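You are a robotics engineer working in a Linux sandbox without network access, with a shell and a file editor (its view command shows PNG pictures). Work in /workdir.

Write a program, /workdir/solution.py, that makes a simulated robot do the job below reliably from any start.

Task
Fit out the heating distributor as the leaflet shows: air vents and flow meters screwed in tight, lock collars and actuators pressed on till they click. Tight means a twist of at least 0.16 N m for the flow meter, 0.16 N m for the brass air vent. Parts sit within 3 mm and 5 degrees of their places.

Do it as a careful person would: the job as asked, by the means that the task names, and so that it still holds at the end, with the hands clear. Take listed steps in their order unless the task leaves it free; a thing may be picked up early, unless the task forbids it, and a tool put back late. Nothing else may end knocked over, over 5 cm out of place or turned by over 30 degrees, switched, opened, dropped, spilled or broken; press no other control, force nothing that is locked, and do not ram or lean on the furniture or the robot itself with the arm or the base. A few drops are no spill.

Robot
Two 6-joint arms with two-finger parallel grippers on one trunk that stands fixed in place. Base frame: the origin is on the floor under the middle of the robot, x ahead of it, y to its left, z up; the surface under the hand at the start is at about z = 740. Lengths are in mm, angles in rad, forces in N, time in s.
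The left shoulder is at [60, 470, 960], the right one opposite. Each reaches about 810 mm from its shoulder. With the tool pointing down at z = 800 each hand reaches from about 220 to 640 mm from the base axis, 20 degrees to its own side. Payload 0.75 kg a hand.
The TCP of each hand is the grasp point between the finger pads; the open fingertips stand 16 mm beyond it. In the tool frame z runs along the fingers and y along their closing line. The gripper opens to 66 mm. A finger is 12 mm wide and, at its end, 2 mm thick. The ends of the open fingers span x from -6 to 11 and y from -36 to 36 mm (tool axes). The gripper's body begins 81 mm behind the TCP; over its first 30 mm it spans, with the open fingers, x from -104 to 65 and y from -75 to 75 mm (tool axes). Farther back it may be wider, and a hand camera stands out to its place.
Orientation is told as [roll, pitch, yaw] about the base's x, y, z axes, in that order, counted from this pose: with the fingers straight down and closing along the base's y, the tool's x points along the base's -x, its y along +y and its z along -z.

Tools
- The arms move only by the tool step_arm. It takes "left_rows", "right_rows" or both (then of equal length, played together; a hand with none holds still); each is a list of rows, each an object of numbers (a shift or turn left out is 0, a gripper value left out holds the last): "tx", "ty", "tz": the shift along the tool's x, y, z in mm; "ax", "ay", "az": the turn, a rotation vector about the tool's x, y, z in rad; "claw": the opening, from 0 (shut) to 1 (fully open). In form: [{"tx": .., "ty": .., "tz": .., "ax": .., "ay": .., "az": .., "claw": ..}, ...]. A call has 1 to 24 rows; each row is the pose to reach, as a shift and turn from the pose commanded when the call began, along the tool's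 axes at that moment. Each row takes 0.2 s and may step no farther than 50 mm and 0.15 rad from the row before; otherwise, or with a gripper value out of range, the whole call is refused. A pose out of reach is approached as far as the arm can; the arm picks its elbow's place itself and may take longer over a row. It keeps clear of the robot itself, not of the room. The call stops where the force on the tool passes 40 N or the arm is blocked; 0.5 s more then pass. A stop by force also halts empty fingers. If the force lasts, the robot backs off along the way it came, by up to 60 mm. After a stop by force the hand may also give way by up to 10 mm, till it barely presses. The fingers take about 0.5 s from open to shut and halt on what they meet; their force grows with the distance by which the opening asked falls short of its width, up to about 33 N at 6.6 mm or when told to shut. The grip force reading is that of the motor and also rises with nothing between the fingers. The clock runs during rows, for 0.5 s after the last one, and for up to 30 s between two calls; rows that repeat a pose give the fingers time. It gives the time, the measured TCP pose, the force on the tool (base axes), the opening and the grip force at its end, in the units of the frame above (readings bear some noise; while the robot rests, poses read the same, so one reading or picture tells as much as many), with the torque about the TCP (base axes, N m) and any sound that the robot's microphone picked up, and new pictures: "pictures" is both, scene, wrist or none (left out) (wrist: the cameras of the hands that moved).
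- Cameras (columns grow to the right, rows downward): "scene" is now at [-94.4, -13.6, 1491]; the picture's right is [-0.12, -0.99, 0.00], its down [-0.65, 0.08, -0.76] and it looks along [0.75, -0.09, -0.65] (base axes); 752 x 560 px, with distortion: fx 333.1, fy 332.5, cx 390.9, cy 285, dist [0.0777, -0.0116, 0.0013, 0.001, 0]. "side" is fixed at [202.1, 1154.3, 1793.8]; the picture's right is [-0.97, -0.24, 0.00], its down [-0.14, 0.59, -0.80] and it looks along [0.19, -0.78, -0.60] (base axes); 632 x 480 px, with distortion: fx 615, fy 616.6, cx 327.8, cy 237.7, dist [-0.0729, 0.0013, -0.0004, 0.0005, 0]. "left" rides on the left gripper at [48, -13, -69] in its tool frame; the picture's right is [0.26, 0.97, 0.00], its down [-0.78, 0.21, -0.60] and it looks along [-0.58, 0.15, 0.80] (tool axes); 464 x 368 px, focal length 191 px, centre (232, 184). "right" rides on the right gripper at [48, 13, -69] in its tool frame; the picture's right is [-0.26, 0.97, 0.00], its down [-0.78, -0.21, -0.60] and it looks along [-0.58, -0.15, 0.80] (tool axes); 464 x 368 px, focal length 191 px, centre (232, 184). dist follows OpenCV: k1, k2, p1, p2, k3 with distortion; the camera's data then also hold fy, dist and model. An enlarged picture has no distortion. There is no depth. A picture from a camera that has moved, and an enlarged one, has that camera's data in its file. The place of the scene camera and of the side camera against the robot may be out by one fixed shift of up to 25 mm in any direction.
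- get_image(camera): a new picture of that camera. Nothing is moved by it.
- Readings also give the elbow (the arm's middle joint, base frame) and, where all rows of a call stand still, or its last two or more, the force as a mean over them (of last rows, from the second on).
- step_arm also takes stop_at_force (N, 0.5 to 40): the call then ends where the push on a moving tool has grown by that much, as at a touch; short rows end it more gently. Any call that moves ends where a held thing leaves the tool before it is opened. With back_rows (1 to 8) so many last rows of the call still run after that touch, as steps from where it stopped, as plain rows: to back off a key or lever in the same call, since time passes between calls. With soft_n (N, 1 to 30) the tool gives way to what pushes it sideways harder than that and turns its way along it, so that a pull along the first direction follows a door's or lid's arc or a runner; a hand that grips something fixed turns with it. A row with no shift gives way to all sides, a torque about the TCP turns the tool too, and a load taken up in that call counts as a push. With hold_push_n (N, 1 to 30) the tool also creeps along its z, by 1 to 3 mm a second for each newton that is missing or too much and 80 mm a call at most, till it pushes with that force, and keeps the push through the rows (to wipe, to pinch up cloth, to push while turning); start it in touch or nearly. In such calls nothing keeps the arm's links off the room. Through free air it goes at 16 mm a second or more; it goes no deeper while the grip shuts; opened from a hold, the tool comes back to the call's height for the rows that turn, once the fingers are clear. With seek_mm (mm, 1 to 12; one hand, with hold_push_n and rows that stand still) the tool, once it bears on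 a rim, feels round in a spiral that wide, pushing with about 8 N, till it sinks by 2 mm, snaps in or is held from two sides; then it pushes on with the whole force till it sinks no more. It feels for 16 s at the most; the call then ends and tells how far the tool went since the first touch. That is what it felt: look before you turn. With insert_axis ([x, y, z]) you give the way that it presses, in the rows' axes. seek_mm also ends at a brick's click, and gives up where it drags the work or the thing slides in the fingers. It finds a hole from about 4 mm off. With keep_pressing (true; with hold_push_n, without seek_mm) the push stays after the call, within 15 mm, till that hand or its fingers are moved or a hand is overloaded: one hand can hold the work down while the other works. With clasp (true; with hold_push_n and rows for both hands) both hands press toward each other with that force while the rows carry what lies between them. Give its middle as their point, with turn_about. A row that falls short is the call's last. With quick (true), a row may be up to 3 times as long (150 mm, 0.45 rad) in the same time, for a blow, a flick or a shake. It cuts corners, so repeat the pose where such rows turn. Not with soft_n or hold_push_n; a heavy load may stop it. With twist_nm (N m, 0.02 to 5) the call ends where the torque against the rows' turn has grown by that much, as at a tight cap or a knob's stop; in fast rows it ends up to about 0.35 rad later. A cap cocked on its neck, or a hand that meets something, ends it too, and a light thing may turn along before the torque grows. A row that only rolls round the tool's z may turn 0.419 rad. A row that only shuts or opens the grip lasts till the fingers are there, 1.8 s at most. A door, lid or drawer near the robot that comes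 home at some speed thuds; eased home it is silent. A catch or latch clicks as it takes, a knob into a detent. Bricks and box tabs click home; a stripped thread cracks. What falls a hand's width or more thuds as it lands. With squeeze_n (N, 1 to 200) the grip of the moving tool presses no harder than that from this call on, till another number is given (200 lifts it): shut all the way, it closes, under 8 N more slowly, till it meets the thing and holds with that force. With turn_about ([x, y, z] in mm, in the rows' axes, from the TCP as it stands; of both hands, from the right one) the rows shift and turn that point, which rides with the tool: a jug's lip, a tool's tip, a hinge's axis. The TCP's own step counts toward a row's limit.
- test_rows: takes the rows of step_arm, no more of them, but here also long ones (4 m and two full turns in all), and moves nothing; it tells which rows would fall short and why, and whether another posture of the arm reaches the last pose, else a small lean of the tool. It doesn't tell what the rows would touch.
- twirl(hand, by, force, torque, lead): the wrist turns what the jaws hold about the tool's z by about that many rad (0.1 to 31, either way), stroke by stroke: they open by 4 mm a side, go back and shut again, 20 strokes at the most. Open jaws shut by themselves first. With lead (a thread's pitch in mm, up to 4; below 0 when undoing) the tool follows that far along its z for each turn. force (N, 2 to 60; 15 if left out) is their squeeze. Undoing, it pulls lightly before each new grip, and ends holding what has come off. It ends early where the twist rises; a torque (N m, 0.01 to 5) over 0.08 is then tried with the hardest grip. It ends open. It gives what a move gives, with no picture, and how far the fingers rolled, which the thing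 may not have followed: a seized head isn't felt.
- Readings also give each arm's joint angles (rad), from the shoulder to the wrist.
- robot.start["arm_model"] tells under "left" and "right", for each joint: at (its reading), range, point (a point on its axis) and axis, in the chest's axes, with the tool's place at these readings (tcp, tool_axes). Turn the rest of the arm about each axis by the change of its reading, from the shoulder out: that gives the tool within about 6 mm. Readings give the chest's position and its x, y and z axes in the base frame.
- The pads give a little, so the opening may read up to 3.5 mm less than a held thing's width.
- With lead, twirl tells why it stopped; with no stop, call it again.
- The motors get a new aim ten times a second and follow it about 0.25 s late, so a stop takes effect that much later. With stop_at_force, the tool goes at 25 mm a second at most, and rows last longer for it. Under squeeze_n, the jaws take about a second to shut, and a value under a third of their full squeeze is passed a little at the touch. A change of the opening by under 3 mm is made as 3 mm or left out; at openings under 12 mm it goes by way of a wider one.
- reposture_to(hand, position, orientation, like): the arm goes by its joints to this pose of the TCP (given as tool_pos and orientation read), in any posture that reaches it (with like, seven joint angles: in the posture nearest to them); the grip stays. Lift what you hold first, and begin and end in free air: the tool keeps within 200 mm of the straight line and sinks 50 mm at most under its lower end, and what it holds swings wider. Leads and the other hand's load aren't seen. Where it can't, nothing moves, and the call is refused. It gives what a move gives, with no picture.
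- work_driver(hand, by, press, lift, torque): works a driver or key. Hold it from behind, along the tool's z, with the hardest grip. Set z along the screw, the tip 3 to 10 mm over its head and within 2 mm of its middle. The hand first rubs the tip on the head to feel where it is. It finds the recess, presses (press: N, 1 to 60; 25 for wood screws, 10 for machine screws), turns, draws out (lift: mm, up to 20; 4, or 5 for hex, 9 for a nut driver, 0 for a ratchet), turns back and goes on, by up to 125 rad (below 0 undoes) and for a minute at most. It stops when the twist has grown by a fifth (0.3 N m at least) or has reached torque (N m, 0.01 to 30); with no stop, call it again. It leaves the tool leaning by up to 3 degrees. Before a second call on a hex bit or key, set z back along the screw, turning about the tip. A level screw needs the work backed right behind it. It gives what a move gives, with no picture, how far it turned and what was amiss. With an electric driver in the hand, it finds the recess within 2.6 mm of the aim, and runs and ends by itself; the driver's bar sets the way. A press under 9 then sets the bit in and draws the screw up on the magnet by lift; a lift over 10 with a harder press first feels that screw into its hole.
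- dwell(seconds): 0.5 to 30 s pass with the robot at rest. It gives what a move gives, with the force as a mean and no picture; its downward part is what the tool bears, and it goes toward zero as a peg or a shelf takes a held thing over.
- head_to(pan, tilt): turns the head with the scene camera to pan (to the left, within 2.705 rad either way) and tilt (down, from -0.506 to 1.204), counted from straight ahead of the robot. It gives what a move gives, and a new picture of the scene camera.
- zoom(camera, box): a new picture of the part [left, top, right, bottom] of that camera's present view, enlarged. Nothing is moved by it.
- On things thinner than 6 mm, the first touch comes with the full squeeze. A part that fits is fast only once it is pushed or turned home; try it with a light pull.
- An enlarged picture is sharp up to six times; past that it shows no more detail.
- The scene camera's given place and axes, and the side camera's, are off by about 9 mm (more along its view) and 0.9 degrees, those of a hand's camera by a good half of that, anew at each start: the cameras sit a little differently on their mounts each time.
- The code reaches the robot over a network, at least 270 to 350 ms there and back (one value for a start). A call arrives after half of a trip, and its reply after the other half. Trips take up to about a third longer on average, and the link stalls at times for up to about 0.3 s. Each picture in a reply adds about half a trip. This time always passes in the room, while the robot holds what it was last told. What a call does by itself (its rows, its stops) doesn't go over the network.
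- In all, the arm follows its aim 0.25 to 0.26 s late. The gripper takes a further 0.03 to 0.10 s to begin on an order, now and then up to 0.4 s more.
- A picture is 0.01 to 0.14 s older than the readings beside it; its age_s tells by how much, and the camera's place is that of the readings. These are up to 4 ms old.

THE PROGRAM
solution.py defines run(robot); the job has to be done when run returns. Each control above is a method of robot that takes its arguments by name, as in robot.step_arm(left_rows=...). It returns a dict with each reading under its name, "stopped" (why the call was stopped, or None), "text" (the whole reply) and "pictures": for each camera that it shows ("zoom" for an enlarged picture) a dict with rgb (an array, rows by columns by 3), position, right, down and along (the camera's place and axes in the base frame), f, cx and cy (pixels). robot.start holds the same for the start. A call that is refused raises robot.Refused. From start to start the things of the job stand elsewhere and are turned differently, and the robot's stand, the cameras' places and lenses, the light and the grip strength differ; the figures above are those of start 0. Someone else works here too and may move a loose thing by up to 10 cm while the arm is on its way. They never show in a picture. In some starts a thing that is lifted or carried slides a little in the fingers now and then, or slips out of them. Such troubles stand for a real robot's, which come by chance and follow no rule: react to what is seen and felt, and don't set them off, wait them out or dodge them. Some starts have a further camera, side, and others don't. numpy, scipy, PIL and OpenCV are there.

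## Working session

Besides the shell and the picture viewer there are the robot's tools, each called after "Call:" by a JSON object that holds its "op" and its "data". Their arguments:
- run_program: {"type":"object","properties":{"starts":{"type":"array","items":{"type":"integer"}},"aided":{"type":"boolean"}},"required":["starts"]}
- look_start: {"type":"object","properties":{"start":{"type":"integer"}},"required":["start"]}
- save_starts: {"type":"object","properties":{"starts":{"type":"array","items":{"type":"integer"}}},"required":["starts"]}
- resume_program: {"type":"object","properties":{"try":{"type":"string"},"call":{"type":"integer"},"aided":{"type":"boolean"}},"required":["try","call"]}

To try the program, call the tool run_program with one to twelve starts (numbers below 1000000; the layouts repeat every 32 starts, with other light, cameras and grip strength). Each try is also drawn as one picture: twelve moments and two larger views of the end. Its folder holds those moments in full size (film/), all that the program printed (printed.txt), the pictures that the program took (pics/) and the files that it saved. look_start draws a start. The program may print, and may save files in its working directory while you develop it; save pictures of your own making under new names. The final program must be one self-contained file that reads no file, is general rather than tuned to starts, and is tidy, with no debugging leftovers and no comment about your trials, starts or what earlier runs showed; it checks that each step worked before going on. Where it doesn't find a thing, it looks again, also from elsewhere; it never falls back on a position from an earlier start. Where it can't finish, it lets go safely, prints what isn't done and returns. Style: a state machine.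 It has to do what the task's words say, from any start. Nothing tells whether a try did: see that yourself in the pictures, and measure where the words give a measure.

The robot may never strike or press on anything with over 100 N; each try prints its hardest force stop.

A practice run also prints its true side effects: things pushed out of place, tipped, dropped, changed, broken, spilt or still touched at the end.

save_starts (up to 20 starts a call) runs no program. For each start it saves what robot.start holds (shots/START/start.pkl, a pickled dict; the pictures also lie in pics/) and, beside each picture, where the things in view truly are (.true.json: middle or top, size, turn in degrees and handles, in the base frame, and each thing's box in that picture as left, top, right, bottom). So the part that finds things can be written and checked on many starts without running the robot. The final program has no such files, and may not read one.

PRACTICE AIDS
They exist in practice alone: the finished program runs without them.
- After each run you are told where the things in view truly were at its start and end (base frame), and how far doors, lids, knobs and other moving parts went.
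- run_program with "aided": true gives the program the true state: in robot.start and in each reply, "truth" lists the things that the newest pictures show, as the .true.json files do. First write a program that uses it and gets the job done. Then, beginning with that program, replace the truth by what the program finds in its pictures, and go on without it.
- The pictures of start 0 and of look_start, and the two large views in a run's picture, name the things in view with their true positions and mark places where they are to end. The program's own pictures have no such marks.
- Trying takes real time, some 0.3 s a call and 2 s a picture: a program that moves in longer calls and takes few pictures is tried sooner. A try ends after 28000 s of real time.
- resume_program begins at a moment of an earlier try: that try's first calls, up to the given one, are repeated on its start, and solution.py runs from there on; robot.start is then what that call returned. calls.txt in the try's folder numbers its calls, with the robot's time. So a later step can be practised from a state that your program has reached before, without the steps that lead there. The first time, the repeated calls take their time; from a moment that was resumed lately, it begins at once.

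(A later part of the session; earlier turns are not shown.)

```bash
cd /workdir/dev; cat p5_world.py p8_plan.py
```

```text
# ---------------------------------------------------------------------------
# The world: what stands where, and how much room there is around it
# ---------------------------------------------------------------------------

class Setback(Exception):
    """A step did not work out."""


@dataclass(eq=False)
class Part:
    kind: Kind
    pose: np.ndarray
    sunk: bool = False   # its threaded stub is out of sight in a hole
    sure: bool = False   # a hand has seen it from close by, or has set it there

    @property
    def solids(self):
        return self.kind.solids[self.sunk:]

    @property
    def foot(self):
        return self.pose[:3, 3]

    @property
    def middle(self):
        return apply(self.pose, UP * self.kind.height / 2)

    @property
    def upright(self):
        return self.pose[2, 2] > 0.95


@dataclass(eq=False)
class Place:
    """A seat on the distributor, or a place where a part only waits."""
    kind: Kind
    rest: np.ndarray           # where the part's foot comes to rest
    mouth: float               # how far above that it may first meet something
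    home: np.ndarray = None    # on a seat: where its foot is once it is fastened
    axes: np.ndarray = field(default_factory=lambda: np.eye(3))
    risk: float = 0            # what is taken off its merit, as a part may tip over there
    part: Part = None
    done: bool = False
    clicked: bool = False
    put_off: bool = False
    effort: int = 0            # the moves and the setbacks that it has cost

    @property
    def sleeve(self):
        return 0 if self.home is None else self.kind.sleeve

    def site(self, height=0.0):
        return frame(self.rest + UP * height, self.axes)

    def filled(self):
        """A part as it rests here."""
        return Part(self.kind, self.site(), sunk=bool(self.axes[2, 2] > 0.95 and not self.kind.straddle), sure=True)


def lying_axes(kind, count):
    """So many directions in which a part's axis can lie."""
    return about(UP, np.arange(count) * 2 * np.pi / count) @ about(SIDEWAYS, kind.droop)[:, 0]


def resting(kind, axis, spots, eye):
    """The poses of a part that rests on each of the spots with its axis this way, and the same side to an eye."""
    along = np.broadcast_to(axis, spots.shape)
    across = unit(np.cross(along, spots - eye))
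    axes = np.stack([np.cross(across, along), across, along], -1)
    depth = min((solid.points @ axes[0, 2]).min() for solid in kind.solids)
    return frame(spots - kind.height / 2 * along * (1, 1, 0) - UP * depth, axes)


class Obstacles:
    """Convex things as upright prisms, each a rectangle with rounded corners that reaches down to the table."""

    def __init__(self, hulls, margin):
        self.prisms = []
        for points in hulls:
            plan, top = points[:, :2].astype(np.float32), points[:, 2].max() + margin
            middle, radius = cv2.minEnclosingCircle(plan)
            centre, size, angle = cv2.minAreaRect(plan)
            if np.pi * radius ** 2 < np.prod(size):
                self.prisms.append((np.array(middle), np.eye(2), np.zeros(2), radius + margin, top))
            else:
                self.prisms.append((np.array(centre), about(UP, np.radians(angle))[:2, :2], np.array(size) / 2, margin, top))

    def clearance(self, points, radii, enough):
        """The least distance, up to `enough`, for each of many sets of balls."""
        low = points[..., 2] - radii
        least = np.minimum(low.min(1) - TABLE, enough)
        owner, ball = np.nonzero(low < max(prism[-1] for prism in self.prisms) + enough)
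        order = np.argsort(low[owner, ball])
        owner, ball = owner[order], ball[order]
        low, points, radii = low[owner, ball], points[owner, ball], radii[ball]
        for centre, axes, half, radius, top in self.prisms:
            count, span = np.searchsorted(low, top + enough), norm(half) + radius + enough
            near = np.flatnonzero(abs(points[:count, 1] - centre[1]) < span + radii[:count])
            beyond = abs((points[near, :2] - centre) @ axes) - half
            aside = norm(np.maximum(beyond, 0)) + np.minimum(beyond.max(1), 0) - radius
            above = points[near, 2] - top
            distance = np.hypot(np.maximum(aside, 0), np.maximum(above, 0)) + np.minimum(np.maximum(aside, above), 0)
            np.minimum.at(least, owner[near], distance - radii[near])
        return least


class World:
    def __init__(self, distributor):
        self.distributor, self.leaflet, self.block = distributor, None, None
        self.loose, self.seats = [], []
        self.doubted = []   # spots at which a hand did not find the part that it came for
        for kind, (x, y) in SEATS:
            home = apply(distributor, (x, y, kind.home))
            self.seats.append(Place(kind, home + UP * kind.rest, kind.mouth - kind.rest, home))

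    def mounted(self):
        return [seat.part for seat in self.seats if seat.part]

    def missing(self, kind):
        """How many parts of a kind are not accounted for."""
        return sum(seat.kind is kind for seat in self.seats) - sum(part.kind is kind for part in self.loose + self.mounted())

    def doubts(self, part):
        """How often a hand has not found a part where this one seems to be."""
        return sum(norm((part.middle - spot)[:2]) < 10 for spot in self.doubted)

    def is_near(self, point):
        """Whether a point is on, under or close by the distributor."""
        return (abs(apply(inv(self.distributor), point)[:2]) < (105, 185)).all()

    def bears(self, part):
        """Whether a part can be at rest as it is: it touches the table or something on it, and is sunk in neither."""
        points = apply(part.pose, part.kind.skin)
        room = self.obstacles(without=[part]).clearance(points[None], np.zeros(len(points)), 10)[0]
        return room < 4 and points[:, 2].min() > TABLE - 5

    def is_open(self, seat):
        """Whether a seat is there to take a part: a collar needs its flow meter under it."""
        under = [other for other in self.seats if other.kind is METER and norm((other.home - seat.home)[:2]) < 1]
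        return seat.kind is not COLLAR or under[0].done

    def doubt_clicks(self, point):
        """Something was heard to come off near a point: what has clicked on there is to be pressed again."""
        for seat in self.seats:
            seat.done &= not (seat.clicked and norm(seat.home - point) < 130)

    def adopt(self, seat):
        """A loose part of the right kind that already stands on a seat stays there."""
        for part in self.loose:
            if part.kind is seat.kind and part.upright and norm(part.foot - seat.rest) < 8:
                seat.part = part
        self.loose = [part for part in self.loose if part is not seat.part]

    def sockets(self, kind):
        """The free seats and holes that take a part of this kind. A vent also goes where a flow meter does, a collar on a valve."""
        seats = [seat for seat in self.seats if not seat.part and self.is_open(seat)]
        places = [seat for seat in seats if seat.kind is kind]
        places += [Place(kind, seat.home + UP * 0.5, 10) for seat in seats if kind is VENT and seat.kind is METER]
        places += [Place(kind, seat.home + UP * (VALVE_TOP - ACTUATOR.home), 8, risk=3)
                   for seat in seats if kind is COLLAR and seat.kind is ACTUATOR]
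        if self.block is not None:
            places += [Place(kind, apply(self.block, foot), 11) for owner, foot in BLOCK_HOLES if kind in (owner, VENT)]
        points = np.concatenate([apply(part.pose, part.kind.skin) for part in self.loose] + [np.zeros((1, 3))])
        return [place for place in places if norm((points - place.rest)[:, :2]).min() > kind.width / 2 + 2]

    def bodies(self, camera, parts=None):
        """The furniture and these parts (all, by default) as solids with their poses in the camera's frame."""
        things = [(DISTRIBUTOR, self.distributor), (LEAFLET, self.leaflet), (BLOCK, self.block)]
        things += [(part.solids, part.pose) for part in (self.loose + self.mounted() if parts is None else parts)]
        return [(solids, inv(camera) @ pose) for solids, pose in things if pose is not None]

    def obstacles(self, site=None, without=(), margin=0.0):
        """What the arms keep clear of, but for some parts and what stands on the upright line through a site."""
        hulls = [apply(pose, solid.points) for solids, pose in self.bodies(np.eye(4), []) if solids is not LEAFLET for solid in solids]
        for part in self.loose + self.mounted():
            if part not in without:
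                hulls += [apply(part.pose, points) for points in part.kind.bulk]
        if site is not None:
            hulls = [points for points in hulls if norm(points.mean(0)[:2] - site[:2]) > 5]
        return Obstacles(hulls + [apply(self.leaflet, points) for points in LEAFLET_BULK if self.leaflet is not None], margin)


# ---------------------------------------------------------------------------
# Planning: which arm, with its fingers leaning how far, and from which side
# ---------------------------------------------------------------------------

TILTS = np.arange(0.2, 1.25, 0.1)         # of the fingers against the axis of a standing part
ANY_TILTS = np.arange(-2.7, 2.75, 0.15)   # and of a fallen one
HEADINGS = np.radians(np.arange(-180, 180, 5))
LEAST_ROOM, AMPLE_ROOM = 1.0, 9.0
POOR, GOOD = 1.5, 6.0                     # merits: not to be tried; not to be bettered by a handover
PICK_SPARES, REGRIP_SPARE = (20, 10), 12  # how much wider than the part the fingers open
SLIDE = 26.0                              # how far a collar may slide down its glass by itself
HOVER = 20.0
SIDE_BANDS, MIDDLE_BANDS = ((-475, -199), (200, 476)), ((-125, -49), (-25, 26), (50, 126))


@dataclass
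class Stance:
    """How a hand stands to a part."""
    arm: Arm
    hold: np.ndarray   # the tool's pose in the part's frame
    heading: float     # the turn of that frame about the part's axis
    sweep: float       # how far the hand can turn about the axis either way
    opening: float
    merit: float

    def tool(self, site, turn=0.0):
        return site @ frame(axes=about(UP, self.heading + turn)) @ self.hold


@dataclass
class Move:
    part: Part
    stance: Stance   # at the pick
    place: Place
    merit: float


def holds_at(height, tilts=TILTS, point=TIP):
    """Tool poses, one for each tilt, with a point of the tool on a part's axis."""
    return frame(UP * height, aim(0, tilts)) @ frame(-point)


def ease(joints):
    """From 0 down: how far the arm keeps from being stretched, from a straight wrist and from its limits."""
    _, dip, elbow, roll, wrist, twist = np.moveaxis(joints, -1, 0)
    possible = (dip < -0.19) & (elbow > 0.23) & (wrist > 0.25) & (wrist < 2.0) & (abs(roll) < 2.0) & (abs(twist) < 2.4)
    strain = 20 * np.maximum(dip + 0.26, 0) + 20 * np.maximum(0.5 - elbow, 0) + 6 * np.maximum(0.5 - wrist, 0) + 0.3 * abs(twist)
    return np.where(possible, -strain, -np.inf)


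def stances(arm, obstacles, site, holds, rise, opening, sweeping=False):
    """For each hold, the best stance to a part at a site, with the fingers closing level and room to rise so far."""
    poses = site @ frame(axes=about(UP, HEADINGS)) @ holds[:, None]
    joints = arm.joints_for(poses)
    merit = np.minimum(ease(joints), ease(arm.joints_for(raised(poses, rise))))
    merit[abs(poses[..., 2, 1]) > 0.1] = -np.inf
    possible = np.isfinite(merit)
    if possible.any():
        room = obstacles.clearance(*arm.balls(joints[possible], opening), AMPLE_ROOM)
        merit[possible] += np.where(room > LEAST_ROOM, room, -np.inf)
    merit -= 2 * abs(np.arccos(np.clip(-poses[..., 2, 2], -1, 1)) - 0.5) + 5 * abs(poses[..., 2, 1])
    for failed in arm.failures:
        alike = ((poses * failed)[..., :3, :3].sum((-1, -2)) > 2.9) & (norm((poses - failed)[..., :3, 3]) < 80) & (merit > POOR)
        merit[alike] -= 0.3 * (merit[alike] - POOR)
    spans = (2, 3, 4, 5, 7, 10) if sweeping else (0,)
    merit = np.stack([minimum_filter1d(merit, 2 * span + 1, axis=1, mode="wrap") + (1.3 * np.log2(span / 10) if span else 0)
                      for span in spans], 1)
    best = [np.unravel_index(table.argmax(), table.shape) for table in merit]
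    return [Stance(arm, hold, HEADINGS[heading], np.radians(5 * spans[span]), opening, table.max())
            for hold, table, (span, heading) in zip(holds, merit, best)]


def best_of(options):
    best = max(filter(None, options), key=lambda option: option.merit, default=None)
    return best if best and np.isfinite(best.merit) else None


def pick_stances(world, arm, part, holds, without=()):
    """The fingers open less wide where that gives them more room."""
    obstacles = world.obstacles(part.foot if part.upright else None, [part, *without])
    wide, narrow = (stances(arm, obstacles, part.pose, holds, 25, part.kind.width + spare) for spare in PICK_SPARES)
    return [max(first, replace(second, merit=second.merit - 1), key=lambda stance: stance.merit) for first, second in zip(wide, narrow)]


def put_stances(world, arm, place, holds, final=False, without=()):
    """At its final place, a threaded part also needs room for a first stroke."""
    kind, lift = place.kind, SLIDE if place.sleeve else 0
    return stances(arm, world.obstacles(place.rest, without), place.site(lift), holds, place.mouth + place.sleeve + 8 - lift,
                   kind.width + REGRIP_SPARE, sweeping=final and not kind.straddle)


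def fastening_stance(world, arms, seat):
    """The fingertips stand on the top of a pressed-on part. A screwed one is gripped higher up where that gives more room."""
    kind, obstacles = seat.kind, world.obstacles(seat.home)
    if kind.straddle:
        tasks = [(kind.height + 2.7, kind.straddle, 0)]
    else:
        tasks = [(kind.grip + 1.5, kind.width + REGRIP_SPARE, 0), (kind.grip + 6, kind.width + REGRIP_SPARE - 2, 1)]
    return best_of(replace(stance, merit=stance.merit - cost) for arm in arms for height, opening, cost in tasks
                   for stance in stances(arm, obstacles, frame(seat.home), holds_at(height), 15, opening, not kind.straddle))


def viewing_stance(world, arms, spot):
    """From where a hand's camera looks at a spot as steeply and as closely as it can, well clear of everything."""
    obstacles = world.obstacles(margin=18)
    return best_of(replace(stance, merit=stance.merit - 5 * tilt - distance / 30) for arm in arms for distance in (150, 200)
                   for tilt, stance in zip(TILTS, stances(arm, obstacles, frame(spot), holds_at(0, TILTS[:7], UP * distance), 0, OPEN))
                   if stance.merit > 5)


def free_spots(world, bands, radius=50):
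    """In each of some bands across the table, the spot with the most room around it, if it is free within the radius."""
    obstacles, chosen = world.obstacles(), []
    for band in bands:
        spots = grid((300, 551), band, 12.5).reshape(-1, 3)
        low, high = (obstacles.clearance(spots[:, None] + UP * height, np.zeros(1), height) for height in (radius, 110))
        order = np.argsort(0.02 * norm(spots - (400, np.mean(band), TABLE)) - high)
        chosen += list(spots[order][low[order] > radius - 1][:1])
    return chosen


def waiting_places(world, kind):
    """Where a part can wait upright. One that is pressed on has a flat foot, and must not wait where it would catch."""
    if not kind.straddle:
        return world.sockets(kind)
    return ([place for place in world.sockets(kind) if place.home is None]
            + [Place(kind, spot, 8) for spot in free_spots(world, SIDE_BANDS + MIDDLE_BANDS, kind.width / 2 + 15)])


def lying_places(world, kind):
    spots = np.array(free_spots(world, SIDE_BANDS)).reshape(-1, 1, 3)
    poses = [resting(kind, axis, spot, spot + UP)[0] for spot in spots for axis in lying_axes(kind, 8)]
    return [Place(kind, pose[:3, 3], 8, axes=pose[:3, :3]) for pose in poses]


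def jointly(first, second):
    """The merit of two steps, which is mostly that of the worse one."""
    return 0.85 * min(first, second) + 0.15 * max(first, second)


def best_move(world, arms, parts, holds, goals, stops, final=False):
    """The move that brings one of the parts to a goal or, where no one grip does well, to a stop for another grip."""
    gone = parts if len(parts) == 1 else []

    def picks_of(parts):
        return {(arm, part): pick_stances(world, arm, part, holds, gone) for arm in arms for part in parts}

    def puts_at(places, final=False):
        return {(arm, place): put_stances(world, arm, place, holds, final, gone) for arm in arms for place in places}

    def best_pair(picks, puts):
        return best_of(Move(part, pick, place, jointly(pick.merit, put.merit - place.risk)) for arm, part in picks
                       for other, place in puts if other is arm for pick, put in zip(picks[arm, part], puts[arm, place]))

    picks, puts = picks_of(parts), puts_at(goals, final)
    options = [best_pair(picks, puts)]
    if not (options[0] and options[0].merit > GOOD):
        for place in stops:
            onward = best_pair(picks_of([place.filled()]), puts)
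            first = onward and best_pair(picks, puts_at([place]))
            options.append(first and replace(first, merit=jointly(first.merit, onward.merit)))
    return max((move for move in options if move and move.merit > POOR), default=None,
               key=lambda move: move.merit - 2 * (move.place in stops))


def move_of(world, arms, parts, goals, stops, final=False):
    """The best move of one of some parts, all standing or all fallen. It is gripped higher up where that helps."""
    kind, move = parts[0].kind, None
    for height, cost in ((kind.grip, 0), (kind.high_grip, 1)):
        if not (move and move.merit > GOOD - 1):
            if parts[0].upright:
                other = best_move(world, arms, parts, holds_at(height), goals, stops, final)
            else:
                other = best_move(world, arms, parts, holds_at(height + 3, ANY_TILTS, PAD), goals, lying_places(world, kind))
            move = best_of([move, other and replace(other, merit=other.merit - cost)])
    return move


def gets_barred(world, arms, part):
    """Whether a part on the table is so near the distributor that the parts fitted before it would bar the way to it."""
    if not world.is_near(part.middle) or part.middle[2] > TABLE + 60:
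        return False
    later, rank = copy.copy(world), KINDS.index(part.kind)
    later.loose = [other for other in world.loose if KINDS.index(other.kind) > rank]
    later.seats = [replace(seat, part=seat.filled()) for seat in world.seats if KINDS.index(seat.kind) <= rank]
    return not part.upright or all(stance.merit < GOOD for arm in arms for stance in pick_stances(later, arm, part, holds_at(part.kind.grip)))


def clearing_move(world, arms, parts):
    """A move that takes one of some parts out of the way."""
    for part in parts:
        places = [place for place in waiting_places(world, part.kind) if place.rest[2] > TABLE + 60 or not world.is_near(place.rest)]
        move = move_of(world, arms, [part], [place for place in places if not world.is_near(place.rest)] or places, [])
        if move:
            return move
    return None


def next_move(world, arms, seat):
    """The next move toward filling a seat.

    Parts that would get barred are cleared away first. Then comes a part that waits on the distributor, another that stands,
    one that has fallen over; where none can be got at, their neighbours are cleared away.
    """
    parts = [part for part in world.loose if part.kind is seat.kind]
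    standing = [part for part in parts if part.upright]
    standing = [part for part in standing if part.foot[2] > TABLE + 50] or standing
    places = [place for place in waiting_places(world, seat.kind) if place is not seat]
    move = clearing_move(world, arms, [part for part in world.loose if gets_barred(world, arms, part)])
    move = move or standing and move_of(world, arms, standing, [seat], places, final=True)
    for part in parts:
        if not move and not part.upright:
            move = move_of(world, arms, [part], places + [seat], [])
    return move or clearing_move(world, arms, [other for other in world.loose if other.kind.straddle and other not in parts
                                               and any(norm(other.middle - part.middle) < 85 for part in parts)])
```

```bash
cd /workdir/dev; cat p7_arm.py
```

```text
# ---------------------------------------------------------------------------
# An arm: where its hand truly is, and moves that allow for its friction
# ---------------------------------------------------------------------------

OPEN = 66.0
TOUCH = 11.0            # N upward on the tool: more than the joints' friction shows
WRIST_FRICTION = 0.12   # N m that a free turn about the upright shows
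SLACK = np.array([0.0017, 0.021, 0.0055, 0.003, 0.003, 0.004])   # half the dead band of each joint
PLAY = np.array([0.0008, 0.004, 0.002, 0.002, 0.002, 0.002])     # less than this is not worth turning a joint back for
SAG = np.array([0, 0.009, 0, 0, 0, 0])                           # of the joints, once a stop has reset the command
STIFFNESS = np.array([900, 200, 900, 110, 110, 110]) * 1000.0    # N mm / rad
ROW_KEYS = ("tx", "ty", "tz", "ax", "ay", "az")


class Arm:
    """A Kalman filter keeps the arm's errors: a nudge of its shoulder, its joints' offsets, a nudge of its camera."""

    def __init__(self, robot, hand):
        self.robot, self.hand = robot, hand
        self.read(robot.dwell(seconds=0.5))
        self.view = self.picture()
        self.nominal_mount = inv(self.reading) @ self.view.given
        self.errors = np.zeros(18)
        self.doubt = np.diag(np.r_[18, 18, 3, 0.005, 0.005, 0.02, 0.015, 0.015, 0.015, 0.05, 0.05, 0.03,
                                   4, 4, 6, 0.007, 0.007, 0.007] ** 2)
        self.seen_at, self.command = self.joints, self.reading
        self.sag, self.way = np.zeros(6), np.zeros(6)
        self.held, self.hold = None, None   # the part in the fingers, and the tool's pose in that part's frame
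        self.opening = OPEN                 # as last commanded
        self.clicks, self.pops = 0, []      # how often a part was heard to click on; where the tool was when one came off
        self.failures = []                  # the tool's poses at which steps have gone wrong

    def read(self, reply):
        axes = Rotation.from_euler("xyz", reply[f"{self.hand}_orientation"]).as_matrix() @ DOWN
        self.reading = frame(reply[f"{self.hand}_tool_pos"], axes)
        self.joints = inverse(self.hand, self.reading)
        self.width = reply[f"{self.hand}_grip_width"]
        self.push, self.twist = reply[f"{self.hand}_ft_force"][2], reply[f"{self.hand}_torque"][2]
        return reply

    # --- where things are ---

    def tool(self, joints=None, errors=None):
        """Where the tool truly is at these joint readings."""
        joints, errors = self.joints if joints is None else joints, self.errors if errors is None else errors
        return nudge(np.eye(4), errors[:6], SHOULDER[self.hand]) @ forward(self.hand, joints + errors[6:12])[0]

    def mount(self, errors=None):
        return nudge(self.nominal_mount, (self.errors if errors is None else errors)[12:])

    def camera(self, errors=None):
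        return self.tool(errors=errors) @ self.mount(errors)

    def joints_for(self, pose):
        """The joint readings at which the tool truly has this pose, or comes nearest to it."""
        joints = inverse(self.hand, inv(nudge(np.eye(4), self.errors[:6], SHOULDER[self.hand])) @ pose, 0.22)
        return np.clip(joints - self.errors[6:12], *JOINT_LIMITS)

    def part_pose(self):
        return self.tool() @ inv(self.hold)

    def balls(self, joints, opening, laden=False):
        """Centres and radii of balls that fill out the arm, for each of many joint readings."""
        finger = FINGER_SKIN + SIDEWAYS * opening / 2
        points = np.r_[finger, finger * (1, -1, 1), PALM_SKIN, CAMERA_SKIN * (1, -SIDE[self.hand], 1)]
        if laden and self.held:
            points = np.r_[points, apply(inv(self.hold), self.held.kind.skin)]
        base = nudge(np.eye(4), self.errors[:6], SHOULDER[self.hand])
        tool, hinges, _ = forward(self.hand, joints + self.errors[6:12])
        chain = hinges[0], hinges[2], hinges[4], tool[:, :3, 3] - 125 * tool[:, :3, 2]
        links = np.concatenate([np.linspace(a, b, count, axis=1) for a, b, count in zip(chain, chain[1:], (16, 16, 5))], 1)
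        return (apply(base, np.concatenate([apply(tool, points), links], 1)),
                np.r_[np.zeros(len(points)), np.full(links.shape[1], LINK_RADIUS)])

    # --- seeing ---

    def picture(self):
        return Picture(self.robot.get_image(camera=self.hand)["pictures"][self.hand])

    def close_up(self, point, half_width):
        return enlarged(self.robot, self.hand, self.view, apply(inv(self.camera()), point), half_width)

    def fingers(self):
        """The fingers as a body in the camera's frame."""
        return finger_solids(self.width), inv(self.mount())

    def in_the_way(self):
        """The fingers and what they hold, as bodies in the camera's frame."""
        return [self.fingers()] + ([(self.held.solids, inv(self.hold @ self.mount()))] if self.held else [])

    def learn(self, picture, solids, predict, centre, others, least):
        """Fits a model whose pose in the camera's frame is predict(errors), and updates the errors by it."""
        def linearised(errors):
            pose = predict(errors)

            def miss(other):
                return np.r_[apply(other, centre) - apply(pose, centre), gap(pose, other)[3:]]

            return pose, miss, np.array([miss(predict(errors + step)) * 1e4 for step in np.eye(18) * 1e-4]).T

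        self.doubt[6:12, 6:12] += np.eye(6) * 0.002 ** 2 * min(1.0, norm(self.joints - self.seen_at))
        self.seen_at = self.joints
        floor = spread_of(0.3, 0.1)
        pose, _, slope = linearised(self.errors)
        prior = slope @ self.doubt @ slope.T + floor
        pivot = apply(pose, centre)
        if np.sqrt(np.trace(prior[:3, :3])) > 3:
            found = search([picture], solids, pose, pivot, 1.5 * prior, others, tries=3000)
        else:
            found = fit([picture], solids, pose, pivot, 9 * prior, others)
        if found.score < least or found.count < 40:
            return False
        noise, errors = floor + np.linalg.inv(found.information + 0.01 * np.linalg.inv(prior)), self.errors
        for _ in range(3):
            _, miss, slope = linearised(errors)
            gain = self.doubt @ slope.T @ np.linalg.inv(slope @ self.doubt @ slope.T + noise)
            errors = self.errors + gain @ (miss(found.pose) + slope @ (errors - self.errors))
        self.errors, self.doubt = errors, self.doubt - gain @ slope @ self.doubt
        return True

    def take_bearings(self, world, picture=None):
        """Corrects the arm's errors by a look at the distributor and at its own fingers."""
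        picture, to_distributor = picture or self.picture(), inv(world.distributor)
        fitted = [seat.part for seat in world.seats if seat.done]
        solids = DISTRIBUTOR + [solid.moved(to_distributor @ part.pose) for part in fitted for solid in part.solids]
        others = [(part.solids, inv(self.camera()) @ part.pose) for part in world.loose + world.mounted() if part not in fitted]
        seen = self.learn(picture, solids, lambda errors: inv(self.camera(errors)) @ world.distributor, UP * 60,
                          self.in_the_way() + others, 0.2)
        if not self.held:
            self.learn(picture, self.fingers()[0], lambda errors: inv(self.mount(errors)), np.zeros(3), [], 0.4)
        return seen

    def find(self, world, part, shift, picture=None, if_hidden=None):
        """The pose at which this hand's camera sees a part, within about `shift` (x, y, z) of its known one, or None."""
        picture, camera = picture or self.picture(), self.camera()
        pose = inv(camera) @ part.pose
        others = self.in_the_way() + world.bodies(camera, [other for other in world.loose + world.mounted() if other is not part])
        prior = spread_of(shift, 0.3 if part.upright else 3, camera[:3, :3].T)
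        found = search([picture], part.solids, pose, apply(pose, UP * part.kind.grip), prior, others, tries=600)
        if found.score > 0.23 and found.count > 15:
            return camera @ found.pose
        return if_hidden if len(Edges(picture, part.solids, pose, others).points) < 25 else None

    def find_anyhow(self, world, kind, spot):
        """A part that is not accounted for near a spot, standing or fallen: a wide look, then a close one at the best find."""
        finds = []
        for radius, least in ((90, 0.16), (16, 0.21)):
            picture = self.close_up(spot, radius + 50)
            picture.hide(self.in_the_way())
            score, part = spot_anyhow(picture, self.camera(), world, kind, spot, radius, finds)
            if score < least or world.doubts(part) > 2:
                return None
            finds, spot = [part], part.middle
        return part

    def grips(self, kind):
        return abs(self.width + 1.5 - kind.width) < 4

    def check_hold(self, world):
        """Looks how the part sits in the fingers, between which it may have slid and turned."""
        kind, mount = self.held.kind, inv(self.mount())
        if not self.grips(kind):
            raise Setback(f"the {kind.name} is not between the fingers")
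        picture = self.close_up(apply(self.part_pose(), UP * kind.height * 0.4), 25 + 0.6 * kind.height)
        others, best = [self.fingers()] + world.bodies(self.camera()), None
        for shift, slide, turn in ((1.5, 0, 1), (4, 0, 5), (7, 6, 15), (4, 20, 8)):
            pose = mount @ inv(self.hold) @ frame(-UP * slide)
            prior = spread_of((shift, 0.5, shift), (0.6, turn, 0.6), mount[:3, :3])
            prior[:3, :3] += np.outer(pose[:3, 2], pose[:3, 2]) * (0.4 * slide) ** 2
            found = search([picture], self.held.solids, pose, apply(mount, TIP), prior, others, int(400 * shift), 2)
            best = found if best is None or found.score > 1.15 * best.score else best
            if turn > 1 and best.score > 0.3:
                break
        if best.score < 0.2:
            raise Setback(f"the {kind.name} is not to be made out between the fingers")
        self.hold = inv(best.pose) @ mount

    # --- moving ---

    def send(self, aims, opening=None, **options):
        """Commands these poses as they are, with rows in between where a step is too long. Tells why it stopped."""
        poses = [self.command]
        for goal in aims:
            origin, step = poses[-1], gap(poses[-1], goal)
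            count = int(max(norm(step[:3]) / 48, norm(step[3:]) / 0.145)) + 1
            poses += [nudge(origin, step * (k + 1) / count) for k in range(count)]
        for first in range(1, len(poses), 24):
            steps = [inv(self.command) @ pose for pose in poses[first:first + 24]]
            rows = [dict(zip(ROW_KEYS, np.r_[step[:3, 3], rotvec(step[:3, :3])].tolist())) for step in steps]
            if opening is not None:
                rows[0]["claw"], self.opening = min(1.0, opening / OPEN), opening
            reply = self.read(self.robot.step_arm(**{f"{self.hand}_rows": rows}, **options))
            self.clicks += any(word in str(reply.get("heard")) for word in ("snap", "click"))
            self.pops += [self.tool()[:3, 3]] * ("pop" in str(reply.get("heard")))
            self.command = poses[first:first + 24][-1]
            if reply["stopped"] or "out of reach" in reply["text"]:
                self.command, self.sag = self.reading, SAG.copy()
                return reply["stopped"] or "a pose is out of reach"
        return None

    def follow(self, path, opening=None, **options):
        """Goes through a list of joint readings, leading each joint by its dead band. Tells why it stopped."""
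        aims, reached = [], self.joints
        for goal in path:
            self.way = np.where(abs(goal - reached) > PLAY, np.sign(goal - reached), self.way)
            reached = np.where(np.sign(goal - reached) == self.way, goal, reached)
            aims.append(forward(self.hand, np.clip(reached - self.sag + self.way * SLACK, *JOINT_LIMITS))[0])
        return self.send(aims, opening, **options)

    def bear(self, path, force=0.0, opening=None):
        """Follows a path along which the hand may touch something, pushing down with about this force."""
        stopped = self.follow(path + self.yielding(force), opening)
        if stopped:
            raise Setback(f"the {self.hand} arm was stopped: {stopped}")

    def go(self, path, opening=None):
        """Follows a path through free air; the lag at its end shows how much the arm sags."""
        self.bear(path, opening=opening)
        if self.push < TOUCH:
            sag = self.joints - inverse(self.hand, self.command) + self.way * SLACK
            self.sag += (sag - self.sag) * (0.7, 0.9, 0.7, 0.7, 0.7, 0.7)
        elif self.tool()[2, 3] > self.tool(path[-1])[2, 3] + 6:
            self.relax()
            raise Setback(f"the {self.hand} hand has met something")

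    def relax(self, opening=None):
        """Stops pushing, and stays where it is."""
        self.way = np.zeros(6)
        self.bear(np.array([self.joints] * 2), opening=opening)

    def yielding(self, force):
        """By how much the joints have to be led for the fingertips to push down with this force."""
        return jacobian(self.hand, self.joints)[2] * -force / STIFFNESS

    def line(self, origin, goal, stride=25.0):
        """The joint readings along a straight line of the tool."""
        step = gap(origin, goal)
        count = int(max(norm(step[:3]) / stride, norm(step[3:]) / 0.12)) + 1
        return self.joints_for(np.array([nudge(origin, step * (k + 1) / count) for k in range(count)]))

    def slide(self, goal, stride=25.0):
        self.go(self.line(self.tool(), goal, stride))

    def settle(self, goal):
        """Goes to a pose, and again while it misses it by more than the joints' friction explains."""
        for _ in range(3):
            self.slide(goal)
            miss = gap(self.tool(), goal)
            if norm(miss[:2]) < 2 and abs(miss[2]) < 4:
                return

    def rise(self, height, stride=25.0):
        goal = raised(self.tool(), height)
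        for _ in range(3):
            self.slide(goal, stride)
            if self.tool()[2, 3] > goal[2, 3] - 6:
                return

    def claw(self, opening):
        self.send([self.command] * 2, opening)

    def route(self, goal, height):
        """Straight up to a height, across by a line in the joints, and straight down to the goal."""
        origin = self.tool()
        start, end = (raised(pose, max(0, height - pose[2, 3])) for pose in (origin, goal))
        up, across = self.line(origin, start, 30), self.joints_for(end)
        count = int(abs((across - up[-1]) * (3, 3, 2, 1, 1, 1)).max() / 0.14) + 1
        return up, np.linspace(up[-1], across, count + 1)[1:], self.line(end, goal, 30)

    def travel(self, world, goal, opening=None):
        """Goes to a pose by the lowest way that keeps well clear of everything, and sets the fingers there."""
        obstacles = world.obstacles()
        ends = obstacles.clearance(*self.balls(np.array([self.joints, self.joints_for(goal)]), self.width, laden=True), 28).min()
        options = []
        for height in np.arange(min(self.tool()[2, 3], goal[2, 3]), 1200, 25):
            up, across, down = self.route(goal, height)
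            crossing, climbing = (obstacles.clearance(*self.balls(path, self.width, laden=True), 28).min()
                                  for path in (np.r_[up[-1:], across], np.r_[up, down]))
            options.append((crossing + 5 * min(0, climbing - min(ends, 8)), np.r_[up, up[-1:], across, across[[-1, -1]], down]))
            if options[-1][0] > 27:
                break
        room, path = max(options, key=lambda option: option[0])
        if room < -10:
            raise Setback(f"the {self.hand} arm has no clear way")
        self.go(path)
        self.go(self.line(self.tool(), goal), opening)

    def resting_pose(self):
        return frame((300, SIDE[self.hand] * 560, 1070), aim(0, 0))

    def wake(self):
        """Goes up and aside, out of the scene camera's view, and sets the commanded pose to a known one."""
        goal = self.resting_pose()
        self.go(np.concatenate(self.route(goal, 1100)), OPEN)
        orientation = Rotation.from_matrix(goal[:3, :3] @ DOWN).as_euler("xyz")
        self.read(self.robot.reposture_to(hand=self.hand, position=goal[:3, 3].tolist(), orientation=orientation.tolist()))
        self.command, self.sag = goal, np.zeros(6)

    def park(self, world):
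        if norm(gap(self.tool(), self.resting_pose())[:3]) > 60:
            self.travel(world, self.resting_pose())
```

```bash
cd /workdir/dev; cat p6_survey.py lib3.py; cat tr.sh tq.sh
```

```text
# ---------------------------------------------------------------------------
# Finding things on the table
# ---------------------------------------------------------------------------

def grid(xs, ys, step, height=TABLE):
    return np.stack(np.meshgrid(np.arange(*xs, step), np.arange(*ys, step), [height], indexing="ij"), -1)[:, :, 0]


def level(pose):
    return frame((*pose[:2, 3], TABLE), about(UP, bearing(pose[:3, 0])))


def locate(picture, camera, solids, spots, turns, doubt, keep):
    """The best fit of a thing that stands on one of the spots, turned by one of the angles (degrees)."""
    spots = spots.reshape(-1, 3)
    spots = spots[picture.shows(picture.project(apply(inv(camera), spots)))]
    peaks = []
    for turn in np.radians(turns):
        poses = inv(camera) @ frame(spots, about(UP, turn))
        scores = scan(picture, solids, poses, 3.0)
        other = np.where(norm(spots - spots[scores.argmax()]) > 20, scores, 0)
        peaks += [(scores.max(), poses[scores.argmax()]), (other.max(), poses[other.argmax()])]
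    prior = spread_of(*doubt, camera[:3, :3].T)
    best = max((search([picture], solids, pose, pose[:3, 3], prior, tries=500, keep=2)
                for _, pose in sorted(peaks, key=lambda peak: -peak[0])[:keep]), key=lambda found: found.score)
    return search([picture], solids, best.pose, best.pose[:3, 3], prior)


def spot_parts(picture, camera, kind, step):
    """The parts of a kind that stand on the table in a picture, each with how well it is borne out."""
    spots = grid((230, 900), (-660, 660), step)
    seen = apply(inv(camera), spots + UP * kind.height)
    shown = picture.shows(picture.project(seen)) & (seen[..., 2] > 50) & (norm(seen) < 2.5 * picture.focal[0])
    if not shown.any():
        return []
    scores = np.zeros(shown.shape)
    poses = frame(spots[shown], about(UP, bearing(spots[shown] - camera[:3, 3])))
    scores[shown] = scan(picture, kind.solids, inv(camera) @ poses, 2.0)
    peaks = (scores == maximum_filter(scores, 9)) & (scores > 0.25)
    finds = []
    for spot in spots[peaks][np.argsort(-scores[peaks])[:6]]:
        pose = inv(camera) @ frame(spot)
        found = fit([picture], kind.solids, pose, pose[:3, 3], spread_of((4, 4, 1), 0.3, camera[:3, :3].T), reach=5)
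        if found.score > 0.38 and found.count > 25:
            finds.append((found.score, Part(kind, frame((*(camera @ found.pose)[:2, 3], TABLE)))))
    return finds


def likely_parts(picture, camera, world, kind, centre, radius, blur):
    """The likeliest ways in which a part stands or lies on the table or the block, within a radius of a spot."""
    spots = grid(*(centre[:2, None] + (-radius, radius)), max(2, radius / 20)).reshape(-1, 3)
    if world.block is not None:
        spots[(abs(apply(inv(world.block), spots)) < BLOCK_CORNER).all(1), 2] += BLOCK_CORNER[2]
    spots = spots[(norm((spots - centre)[:, :2]) < radius) & picture.shows(picture.project(apply(inv(camera), spots + UP * kind.width / 2)))]
    if not len(spots):
        return []
    axes, parts = np.r_[lying_axes(kind, 24), [UP, -UP] if kind.straddle else [UP]], []
    poses = np.array([resting(kind, axis, spots, camera[:3, 3]) for axis in axes])
    scores = np.array([scan(picture, kind.solids, inv(camera) @ some, blur) for some in poses])
    for _ in range(16):
        axis, spot = np.unravel_index(scores.argmax(), scores.shape)
        scores[np.ix_(axes @ axes[axis] > 0.8, norm(spots - spots[spot]) < 15)] = 0
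        parts.append(Part(kind, poses[axis, spot], sure=True))
    return parts


def spot_anyhow(picture, camera, world, kind, centre, radius, guesses):
    """The part of a kind, standing, leaning or fallen, that a picture bears out best within a radius of a spot, and how well."""
    blur, bodies = max(2.0, 0.6 * max(2, radius / 20) * picture.focal[0] / norm(centre - camera[:3, 3])), world.bodies(camera)
    guesses = guesses + [place.filled() for place in world.sockets(kind) if norm(place.rest - centre) < radius + kind.height / 2]
    if centre[2] < TABLE + 70:
        picture.hide([body for body in bodies if body[0] is not BLOCK])
        guesses += likely_parts(picture, camera, world, kind, centre, radius, blur)

    def fitted(part, method, shift, turn, **options):
        prior = spread_of(shift, turn, camera[:3, :3].T)
        found = method([picture], part.solids, inv(camera) @ part.pose, apply(inv(camera), part.middle), prior, bodies, **options)
        sound = found.count > 40 and has_colour(picture, part.solids, found.pose, bodies)
        return found.score * sound, replace(part, pose=camera @ found.pose)

    finds = [fitted(part, fit, (4, 4, 1.5), 0.3 if part.upright else (4, 4, 8), reach=3 * blur) for part in guesses]
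    finds.sort(key=lambda find: -find[0])
    leaning = [fitted(part, search, 5, 12, tries=2000) for score, part in finds[:3] if score > 0.1 and not part.sunk]
    finds += [(0.8 * score, part) for score, part in leaning if world.bears(part)]
    return max(finds, key=lambda find: find[0], default=(0.0, None))


def admit(world, finds):
    """Adds the scene camera's likeliest finds to the loose parts, as far as parts are missing."""
    for _, part in sorted(finds, key=lambda find: -find[0]):
        if (world.missing(part.kind) > 0 and not world.doubts(part)
                and all(norm((part.middle - other.middle)[:2]) > 22 for other in world.loose)):
            world.loose.append(part)


class Head:
    """The scene camera. The distributor, standing level on the table, tells where it truly is."""

    def __init__(self, robot):
        self.robot, self.view, self.camera = robot, None, None
        self.pictures, self.changes = [], []   # of the last survey, and the spots where they differ from those before

    def zoom(self, point, half_width):
        return enlarged(self.robot, "scene", self.view, apply(inv(self.camera), point), half_width)

    def find_distributor(self, pan):
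        self.view = Picture(self.robot.head_to(pan=pan, tilt=0.85)["pictures"]["scene"])
        self.camera, doubt = self.view.given, ((10, 10, 20), (1, 1, 4))
        wide = self.zoom(about(UP, pan) @ (560, 0, 850), 560)
        found = locate(wide, self.camera, DISTRIBUTOR, grid((380, 740), (-260, 260), 10), range(0, 360, 10), doubt, 3)
        close = self.zoom(apply(self.camera @ found.pose, UP * 50), 210)
        found = fit([close], DISTRIBUTOR, found.pose, found.pose[:3, 3], spread_of(*doubt, self.camera[:3, :3].T))
        if found.score < 0.3:
            return None
        world = World(level(self.camera @ found.pose))
        self.camera = world.distributor @ inv(found.pose)
        return world

    def cleared(self, world, point, half_width):
        """An enlarged picture without the robot's chest and the fixed things."""
        picture = self.zoom(point, half_width)
        fixed = [body for body in world.bodies(self.camera, world.mounted()) if body[0] is not BLOCK]
        picture.hide(fixed + [(CHEST, inv(picture.given))])
        return picture

    def find_leaflet(self, world):
        """It stands on the far side of the blue bar and faces the distributor. Tells whether it is seen clearly."""
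        picture = self.cleared(world, apply(world.distributor, (100, 0, 110)), 560)
        picture.heighten(2.5)
        turns = np.degrees(bearing(world.distributor[:3, 0])) + np.arange(-40, 41, 4)
        spots = apply(world.distributor, grid((180, 360), (-250, 250), 7, 0))
        found = locate(picture, self.camera, LEAFLET, spots, turns, ((6, 6, 1.5), (0.2, 0.2, 3)), 8)
        world.leaflet = level(self.camera @ found.pose)
        return found.score > 0.35

    def find_block(self, world, pictures):
        doubt, fits = ((6, 6, 1.5), (0.2, 0.2, 3)), []
        if world.block is not None:
            pose, prior = inv(self.camera) @ world.block, spread_of(*doubt, self.camera[:3, :3].T)
            fits = [fit([picture], BLOCK, pose, pose[:3, 3], prior) for picture in pictures]
        if not any(found.score > 0.35 and found.count > 80 for found in fits):
            spots = grid((280, 820), (-580, 580), 8)
            fits = [locate(picture, self.camera, BLOCK, spots, range(0, 180, 8), doubt, 3) for picture in pictures]
        found = max(fits, key=lambda found: found.score * (found.count > 80))
        world.block = level(self.camera @ found.pose) if found.score > 0.3 else None

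    def in_block(self, world, pictures):
        """The parts that stand in the block's holes. The block is turned the way that fits better."""
        def evidence(solids, pose, others):
            pose, prior = inv(self.camera) @ pose, spread_of((1.5, 1.5, 1), 0.3, self.camera[:3, :3].T)
            fits = [fit([picture], solids, pose, pose[:3, 3], prior, others, reach=4) for picture in pictures]
            return max(fits, key=lambda found: found.count).score

        readings = []
        for block in (world.block, world.block @ frame(axes=about(UP, np.pi))):
            parts = [Part(kind, frame(apply(block, foot)), sunk=True) for kind, foot in BLOCK_HOLES]
            wood = [(BLOCK, inv(self.camera) @ block)]
            scores = np.array([(evidence(part.solids, part.pose, wood), evidence(part.kind.hole, part.pose, wood)) for part in parts])
            finds = [(filled, part) for part, (filled, empty) in zip(parts, scores) if filled > max(0.15, 0.6 * empty)]
            readings.append((scores.max(1).sum(), block, finds))
        _, world.block, finds = max(readings, key=lambda reading: reading[0])
        return finds

    def changed_spots(self, picture, before):
        changed = (norm(cv2.blur(picture.rgb - before.rgb, (7, 7))) > 18) & (picture.hidden == 0)
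        _, _, stats, centres = cv2.connectedComponentsWithStats(changed.astype(np.uint8))
        rays = picture.rays(centres[1:][stats[1:, cv2.CC_STAT_AREA] > 120]) @ self.camera[:3, :3].T
        return list(self.camera[:3, 3] + rays * (TABLE + 15 - self.camera[2, 3]) / rays[:, 2:])

    def sees(self, points):
        """Which of some points the last survey has had in view."""
        return np.any([picture.shows(picture.project(apply(inv(self.camera), points))) for picture in self.pictures], 0)

    def find_parts(self, world):
        """Finds the standing parts anew. One that a hand is sure of, or that is out of sight, is taken to be where it was."""
        pictures = [self.cleared(world, (550, side * 275, 770), 340) for side in (1, -1)]
        self.changes = [spot for pair in zip(pictures, self.pictures) for spot in self.changed_spots(*pair)]
        self.pictures = pictures
        world.loose = [part for part in world.loose if part.sure or not self.sees(part.middle)]
        self.find_block(world, pictures)
        if world.block is not None:
            admit(world, self.in_block(world, pictures))
        for kind in (COLLAR, ACTUATOR):
            if world.missing(kind):
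                admit(world, [find for picture in pictures for find in spot_parts(picture, self.camera, kind, 3)])

# ======== development harness ========
import pickle, time, sys, traceback
np.set_printoptions(precision=1, suppress=True, linewidth=200)
LOG=[]; TAG=['']; OUT=[]; JOB=[None]
def out(*a): OUT.append(f"[{len(LOG)-1}] "+' '.join(str(x) for x in a))
class Spy:
    def __init__(s,robot):
        s._r=robot; s.start=robot.start; s.Refused=robot.Refused; s._rec('start',robot.start,{})
    def _rec(s,name,r,k):
        rec={a:b for a,b in r.items() if a not in('pictures','text','arm_model')}
        rec['pictures']={c:dict(p,rgb=cv2.imencode('.jpg',p['rgb'],[1,92])[1]) for c,p in r.get('pictures',{}).items()}
        rec.update(name=name,args=k,tag=TAG[0])
        a=JOB[0] and JOB[0].arm
        if a is not None and name!='step_arm': rec['cam']=a.camera(); rec['hold']=a.hold if a.held else None; rec['mount']=a.mount(); rec['width']=a.width
        LOG.append(rec)
        if r.get('stopped') or r.get('heard'): out('   >>',(r.get('stopped') or '')[:110],r.get('heard') or '')
        for x in r:
            if 'out of reach' in x: out('   >> REACH',r[x][:80])
    def __getattr__(s,name):
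        def f(**k):
            r=getattr(s._r,name)(**k); s._rec(name,r,k); return r
        return f
def toworld():
    w=JOB[0].world; flip=abs(bearing(w.distributor[:3,0]))>1.5
    return w.distributor@inv(frame((550,10,740),about(UP,np.pi)) if flip else frame((550,-10,740)))
def tru(kind,near):
    key=kind.name.split()[-1]; T=toworld()
    for r in LOG[::-1][:3]:
        c=[t for t in r.get('truth') or [] if key in t['name']]
        c=[(apply(T,[*t['centre'][:2],t['foot_top_z'][0]]),t) for t in c]
        c=[x for x in c if norm((x[0]-near)[:2])<25]
        if c: return f"TRUE d{c[0][0]-near} tilt {c[0][1]['tilt']} yaw {c[0][1]['yaw']}"
    return ''
def wrap(cls,name,after):
    f=getattr(cls,name)
    def g(self,*a,**k):
        r=f(self,*a,**k); after(self,r,*a,**k); return r
    setattr(cls,name,g)
LAST=[None]; LASTS=[]
def keep(fn):
    def g(*a,**k):
        r=fn(*a,**k); LAST[0]=r; fn.__name__=='search' and LASTS.append(r); return r
    return g
fit=keep(fit); search=keep(search)
def ds(s): return '%s t%.2f h%.0f±%.0f m%.1f'%(s.arm.hand[0],np.arctan2(s.hold[0,2],-s.hold[2,2]),np.degrees(s.heading),np.degrees(s.sweep),s.merit) if s else 'NONE'
def lastF(a):
    r=[r for r in LOG[::-1][:8] if r['name']=='step_arm'][0]; return f"F{np.array(r[a.hand+'_ft_force'])} Tz {r[a.hand+'_torque'][2]}"
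wrap(Arm,'find',lambda a,r,w,p,*x,**k: out('  find %.2f n%d'%(LAST[0].score,LAST[0].count),None if r is None else r[:3,3]-p.foot,tru(p.kind,p.foot)))
def _hold(a,r,d):
    P=a.part_pose(); h=inv(a.hold); LOG[-1]['est']=(a.held.kind.name,a.hand,P,a.camera(),toworld(),a.hold)
    out('  hold %.2f'%max(f.score for f in LASTS[-2:]),'w',a.width,'tip',apply(a.hold,TIP),'tilt',np.degrees(P[:2,2]),tru(a.held.kind,P[:3,3]))
wrap(Arm,'check_hold',_hold)
_learn=Arm.learn
def learn(a,p,solids,*x):
    T=a.tool(); r=_learn(a,p,solids,*x)
    if len(solids)>10: out('  bearings',r,'%.2f n%d'%(LAST[0].score,LAST[0].count),(a.tool()-T)[:3,3])
    return r
Arm.learn=learn
wrap(Job,'lower',lambda j,r,p,at,d: out('  lower',r,j.arm.part_pose()[:3,3]-p.rest,'to',d,lastF(j.arm)))
wrap(Arm,'bear',lambda a,r,path,*x,**k: len(path)==19 and x and out('  circle',a.part_pose()[:3,3]-JOB[0].move.place.rest,lastF(a)))
wrap(Arm,'settle',lambda a,r,g: out('  settled',gap(g,a.tool())[:3]))
wrap(Job,'stroke',lambda j,r,poses,push,guarded: out('  stroke %.0f'%np.degrees(r[0]),r[1],0.2 if guarded else 0.3,'w',j.arm.width,lastF(j.arm),gap(poses[-1],j.arm.tool())[:3]))
wrap(Job,'height_over_home',lambda j,r,s: out('  height %.1f'%r,tru(s.kind,s.home)))
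wrap(Job,'choose',lambda j,r: r is State.PICK and out('  move',j.move.part.kind.name,j.move.part.foot,ds(j.move.stance),'->',j.move.place.rest,'' if j.move.place.axes[2,2]>.9 else 'LYING','%.1f'%j.move.merit))
wrap(Job,'fastening',lambda j,r: out('  fasten',ds(j.stance)))
wrap(Job,'survey',lambda j,r: out('  loose',' '.join(p.kind.name.split()[-1][:3]+'*'*(not p.upright)+str(p.foot[:2].round().astype(int)) for p in j.world.loose),'block',j.world.block is not None))
wrap(Job,'start',lambda j,r: out('  dist',j.world.distributor[:2,3],'leaflet',None if j.world.leaflet is None else j.world.leaflet[:2,3]))
wrap(Arm,'claw',lambda a,r,o: TAG[0]=='pick' and o==0 and out('  closed',a.width,lastF(a)))
_route=Arm.route; _travel=Arm.travel; _go=Arm.go
def go(a,path,*x,**k):
    fr=sys._getframe(1)
    if fr.f_code.co_name=='travel' and fr.f_locals.get('path') is path and fr.f_locals['room']<12: out('  TIGHTWAY %.0f ends %.0f'%(fr.f_locals['room'],fr.f_locals['ends']))
    return _go(a,path,*x,**k)
Arm.go=go
_follow=Arm.follow
def follow(a,path,*x,**k):
    r=_follow(a,path,*x,**k)
    if TAG[0]=='press' and len(path)==2 and isinstance(path,list): out('  push',lastF(a),a.tool()[:3,3]-JOB[0].seat.home)
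    return r
Arm.follow=follow
_spot=spot_anyhow
def spot_anyhow(pic,cam,w,kind,c,rad,g):
    s,p=_spot(pic,cam,w,kind,c,rad,g); LOG[-1]['anyhow']=(kind.name,c,rad,cam,snapshot(JOB[0]),pic.hidden.copy())
    out('  anyhow',kind.name,c[:2].round(),rad,'%.2f'%s,*(('at',p.middle.round(),'tilt %.0f'%np.degrees(np.arccos(min(1,p.pose[2,2]))),'az %.0f'%np.degrees(bearing(p.pose[:3,2])),tru2(p)) if p else ()))
    return s,p
def tru2(p):
    key=p.kind.name.split()[-1]; T=toworld()
    c=[(apply(T,t['centre'])-p.middle,t['tilt']) for t in LOG[-1].get('truth') or [] if key in t['name']]
    return 'TRUE d%s tilt %s'%min(c,key=lambda x:norm(x[0])) if c else ''
def staged(name):
    f=getattr(Job,name)
    def g(self):
        TAG[0]=name; t=[r['time'] for r in LOG if 'time' in r][-1]
        out(name.upper(),'t=%.0f'%t,'cpu=%.0f'%time.process_time())
        if name in('choose','put','screw','press','pick'):
            r=self.robot; hr=self.head.robot; self.robot=self.head.robot=None
            for a in self.arms: a.robot=None
            views=[self.head.view]+[a.view for a in self.arms]
            for v in views: v.rgb=v.smooth=None
            try: LOG[-1].setdefault('jobs',{})[name]=snapshot(self)
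            finally:
                self.robot=self.head.robot=r
                for a in self.arms: a.robot=r
        try: return f(self)
        except Setback as e: out('  SETBACK',e); raise
    setattr(Job,name,g)
def snapshot(j):
    w=j.world; P=lambda p: p and (p.kind.name,p.pose.copy(),p.sunk)
    return dict(dist=w.distributor,leaflet=w.leaflet,block=w.block,loose=[P(p) for p in w.loose],seats=[(P(s.part),s.done) for s in w.seats],camera=j.head.camera,
        arms=[{k:(v.copy() if hasattr(v,'copy') else v) for k,v in vars(a).items() if k not in('robot','view','held')} for a in j.arms])
for st in State:
    if st is not State.END: staged(st.name.lower())
def run(robot):
    JOB[0]=Job(Spy(robot))
    try: JOB[0].run()
    except Exception: out(traceback.format_exc()); raise
    finally:
        pickle.dump(LOG,open('log.pkl','wb')); open('trace.txt','w').write('\n'.join(OUT)+'\n')

_print=print
def print(*a): _print(' '.join(map(str,a))[:75])
#!/bin/bash
# tr.sh run from to [grep -v pattern]
awk -v a=$2 -v b=$3 '{k=substr($1,2)+0; if(k<a||k>b) next} /stroke/{n++; if(n>1 && $4=="False" && $5=="0.2") next} !/stroke/{n=0} /torque grew|CHOOSE|SURVEY/{next} {print}' /workdir/runs/$1/trace.txt | grep -Ev "${4:-zzzz}" | sed 's/  */ /g; s/; the commanded.*//; s/ yaw.*//' | cut -c1-150
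#!/bin/bash
# short trace of a run: drops, setbacks, moves and good hand finds
awk -v a=${2:-0} -v b=${3:-99999} '{k=substr($1,2)+0; if(k<a||k>b) next} /SETBACK forced/{next} /anyhow/{ if($0 !~ / 16 0\./) {n++; next} } /DROP|SETBACK|  move |anyhow|LOOK_AROUND|LAY_DOWN|REACH|TIGHTWAY|Trace|Error|pop/{ if(n>1) printf "(%d looks) ",n; n=0; print}' /workdir/runs/$1/trace.txt | sed 's/  */ /g; s/\[ /[/g; s/; the commanded.*//; s/ (the readings.*//; s/±0//; s/stopped in row [0-9]* ([a-z]* hand): //; s/\([0-9][0-9]\)\.[0-9]*\([] ]\)/\1\2/g; s/air vent/vent/; s/flow meter/meter/; s/lock collar/collar/' | cut -c1-130
```

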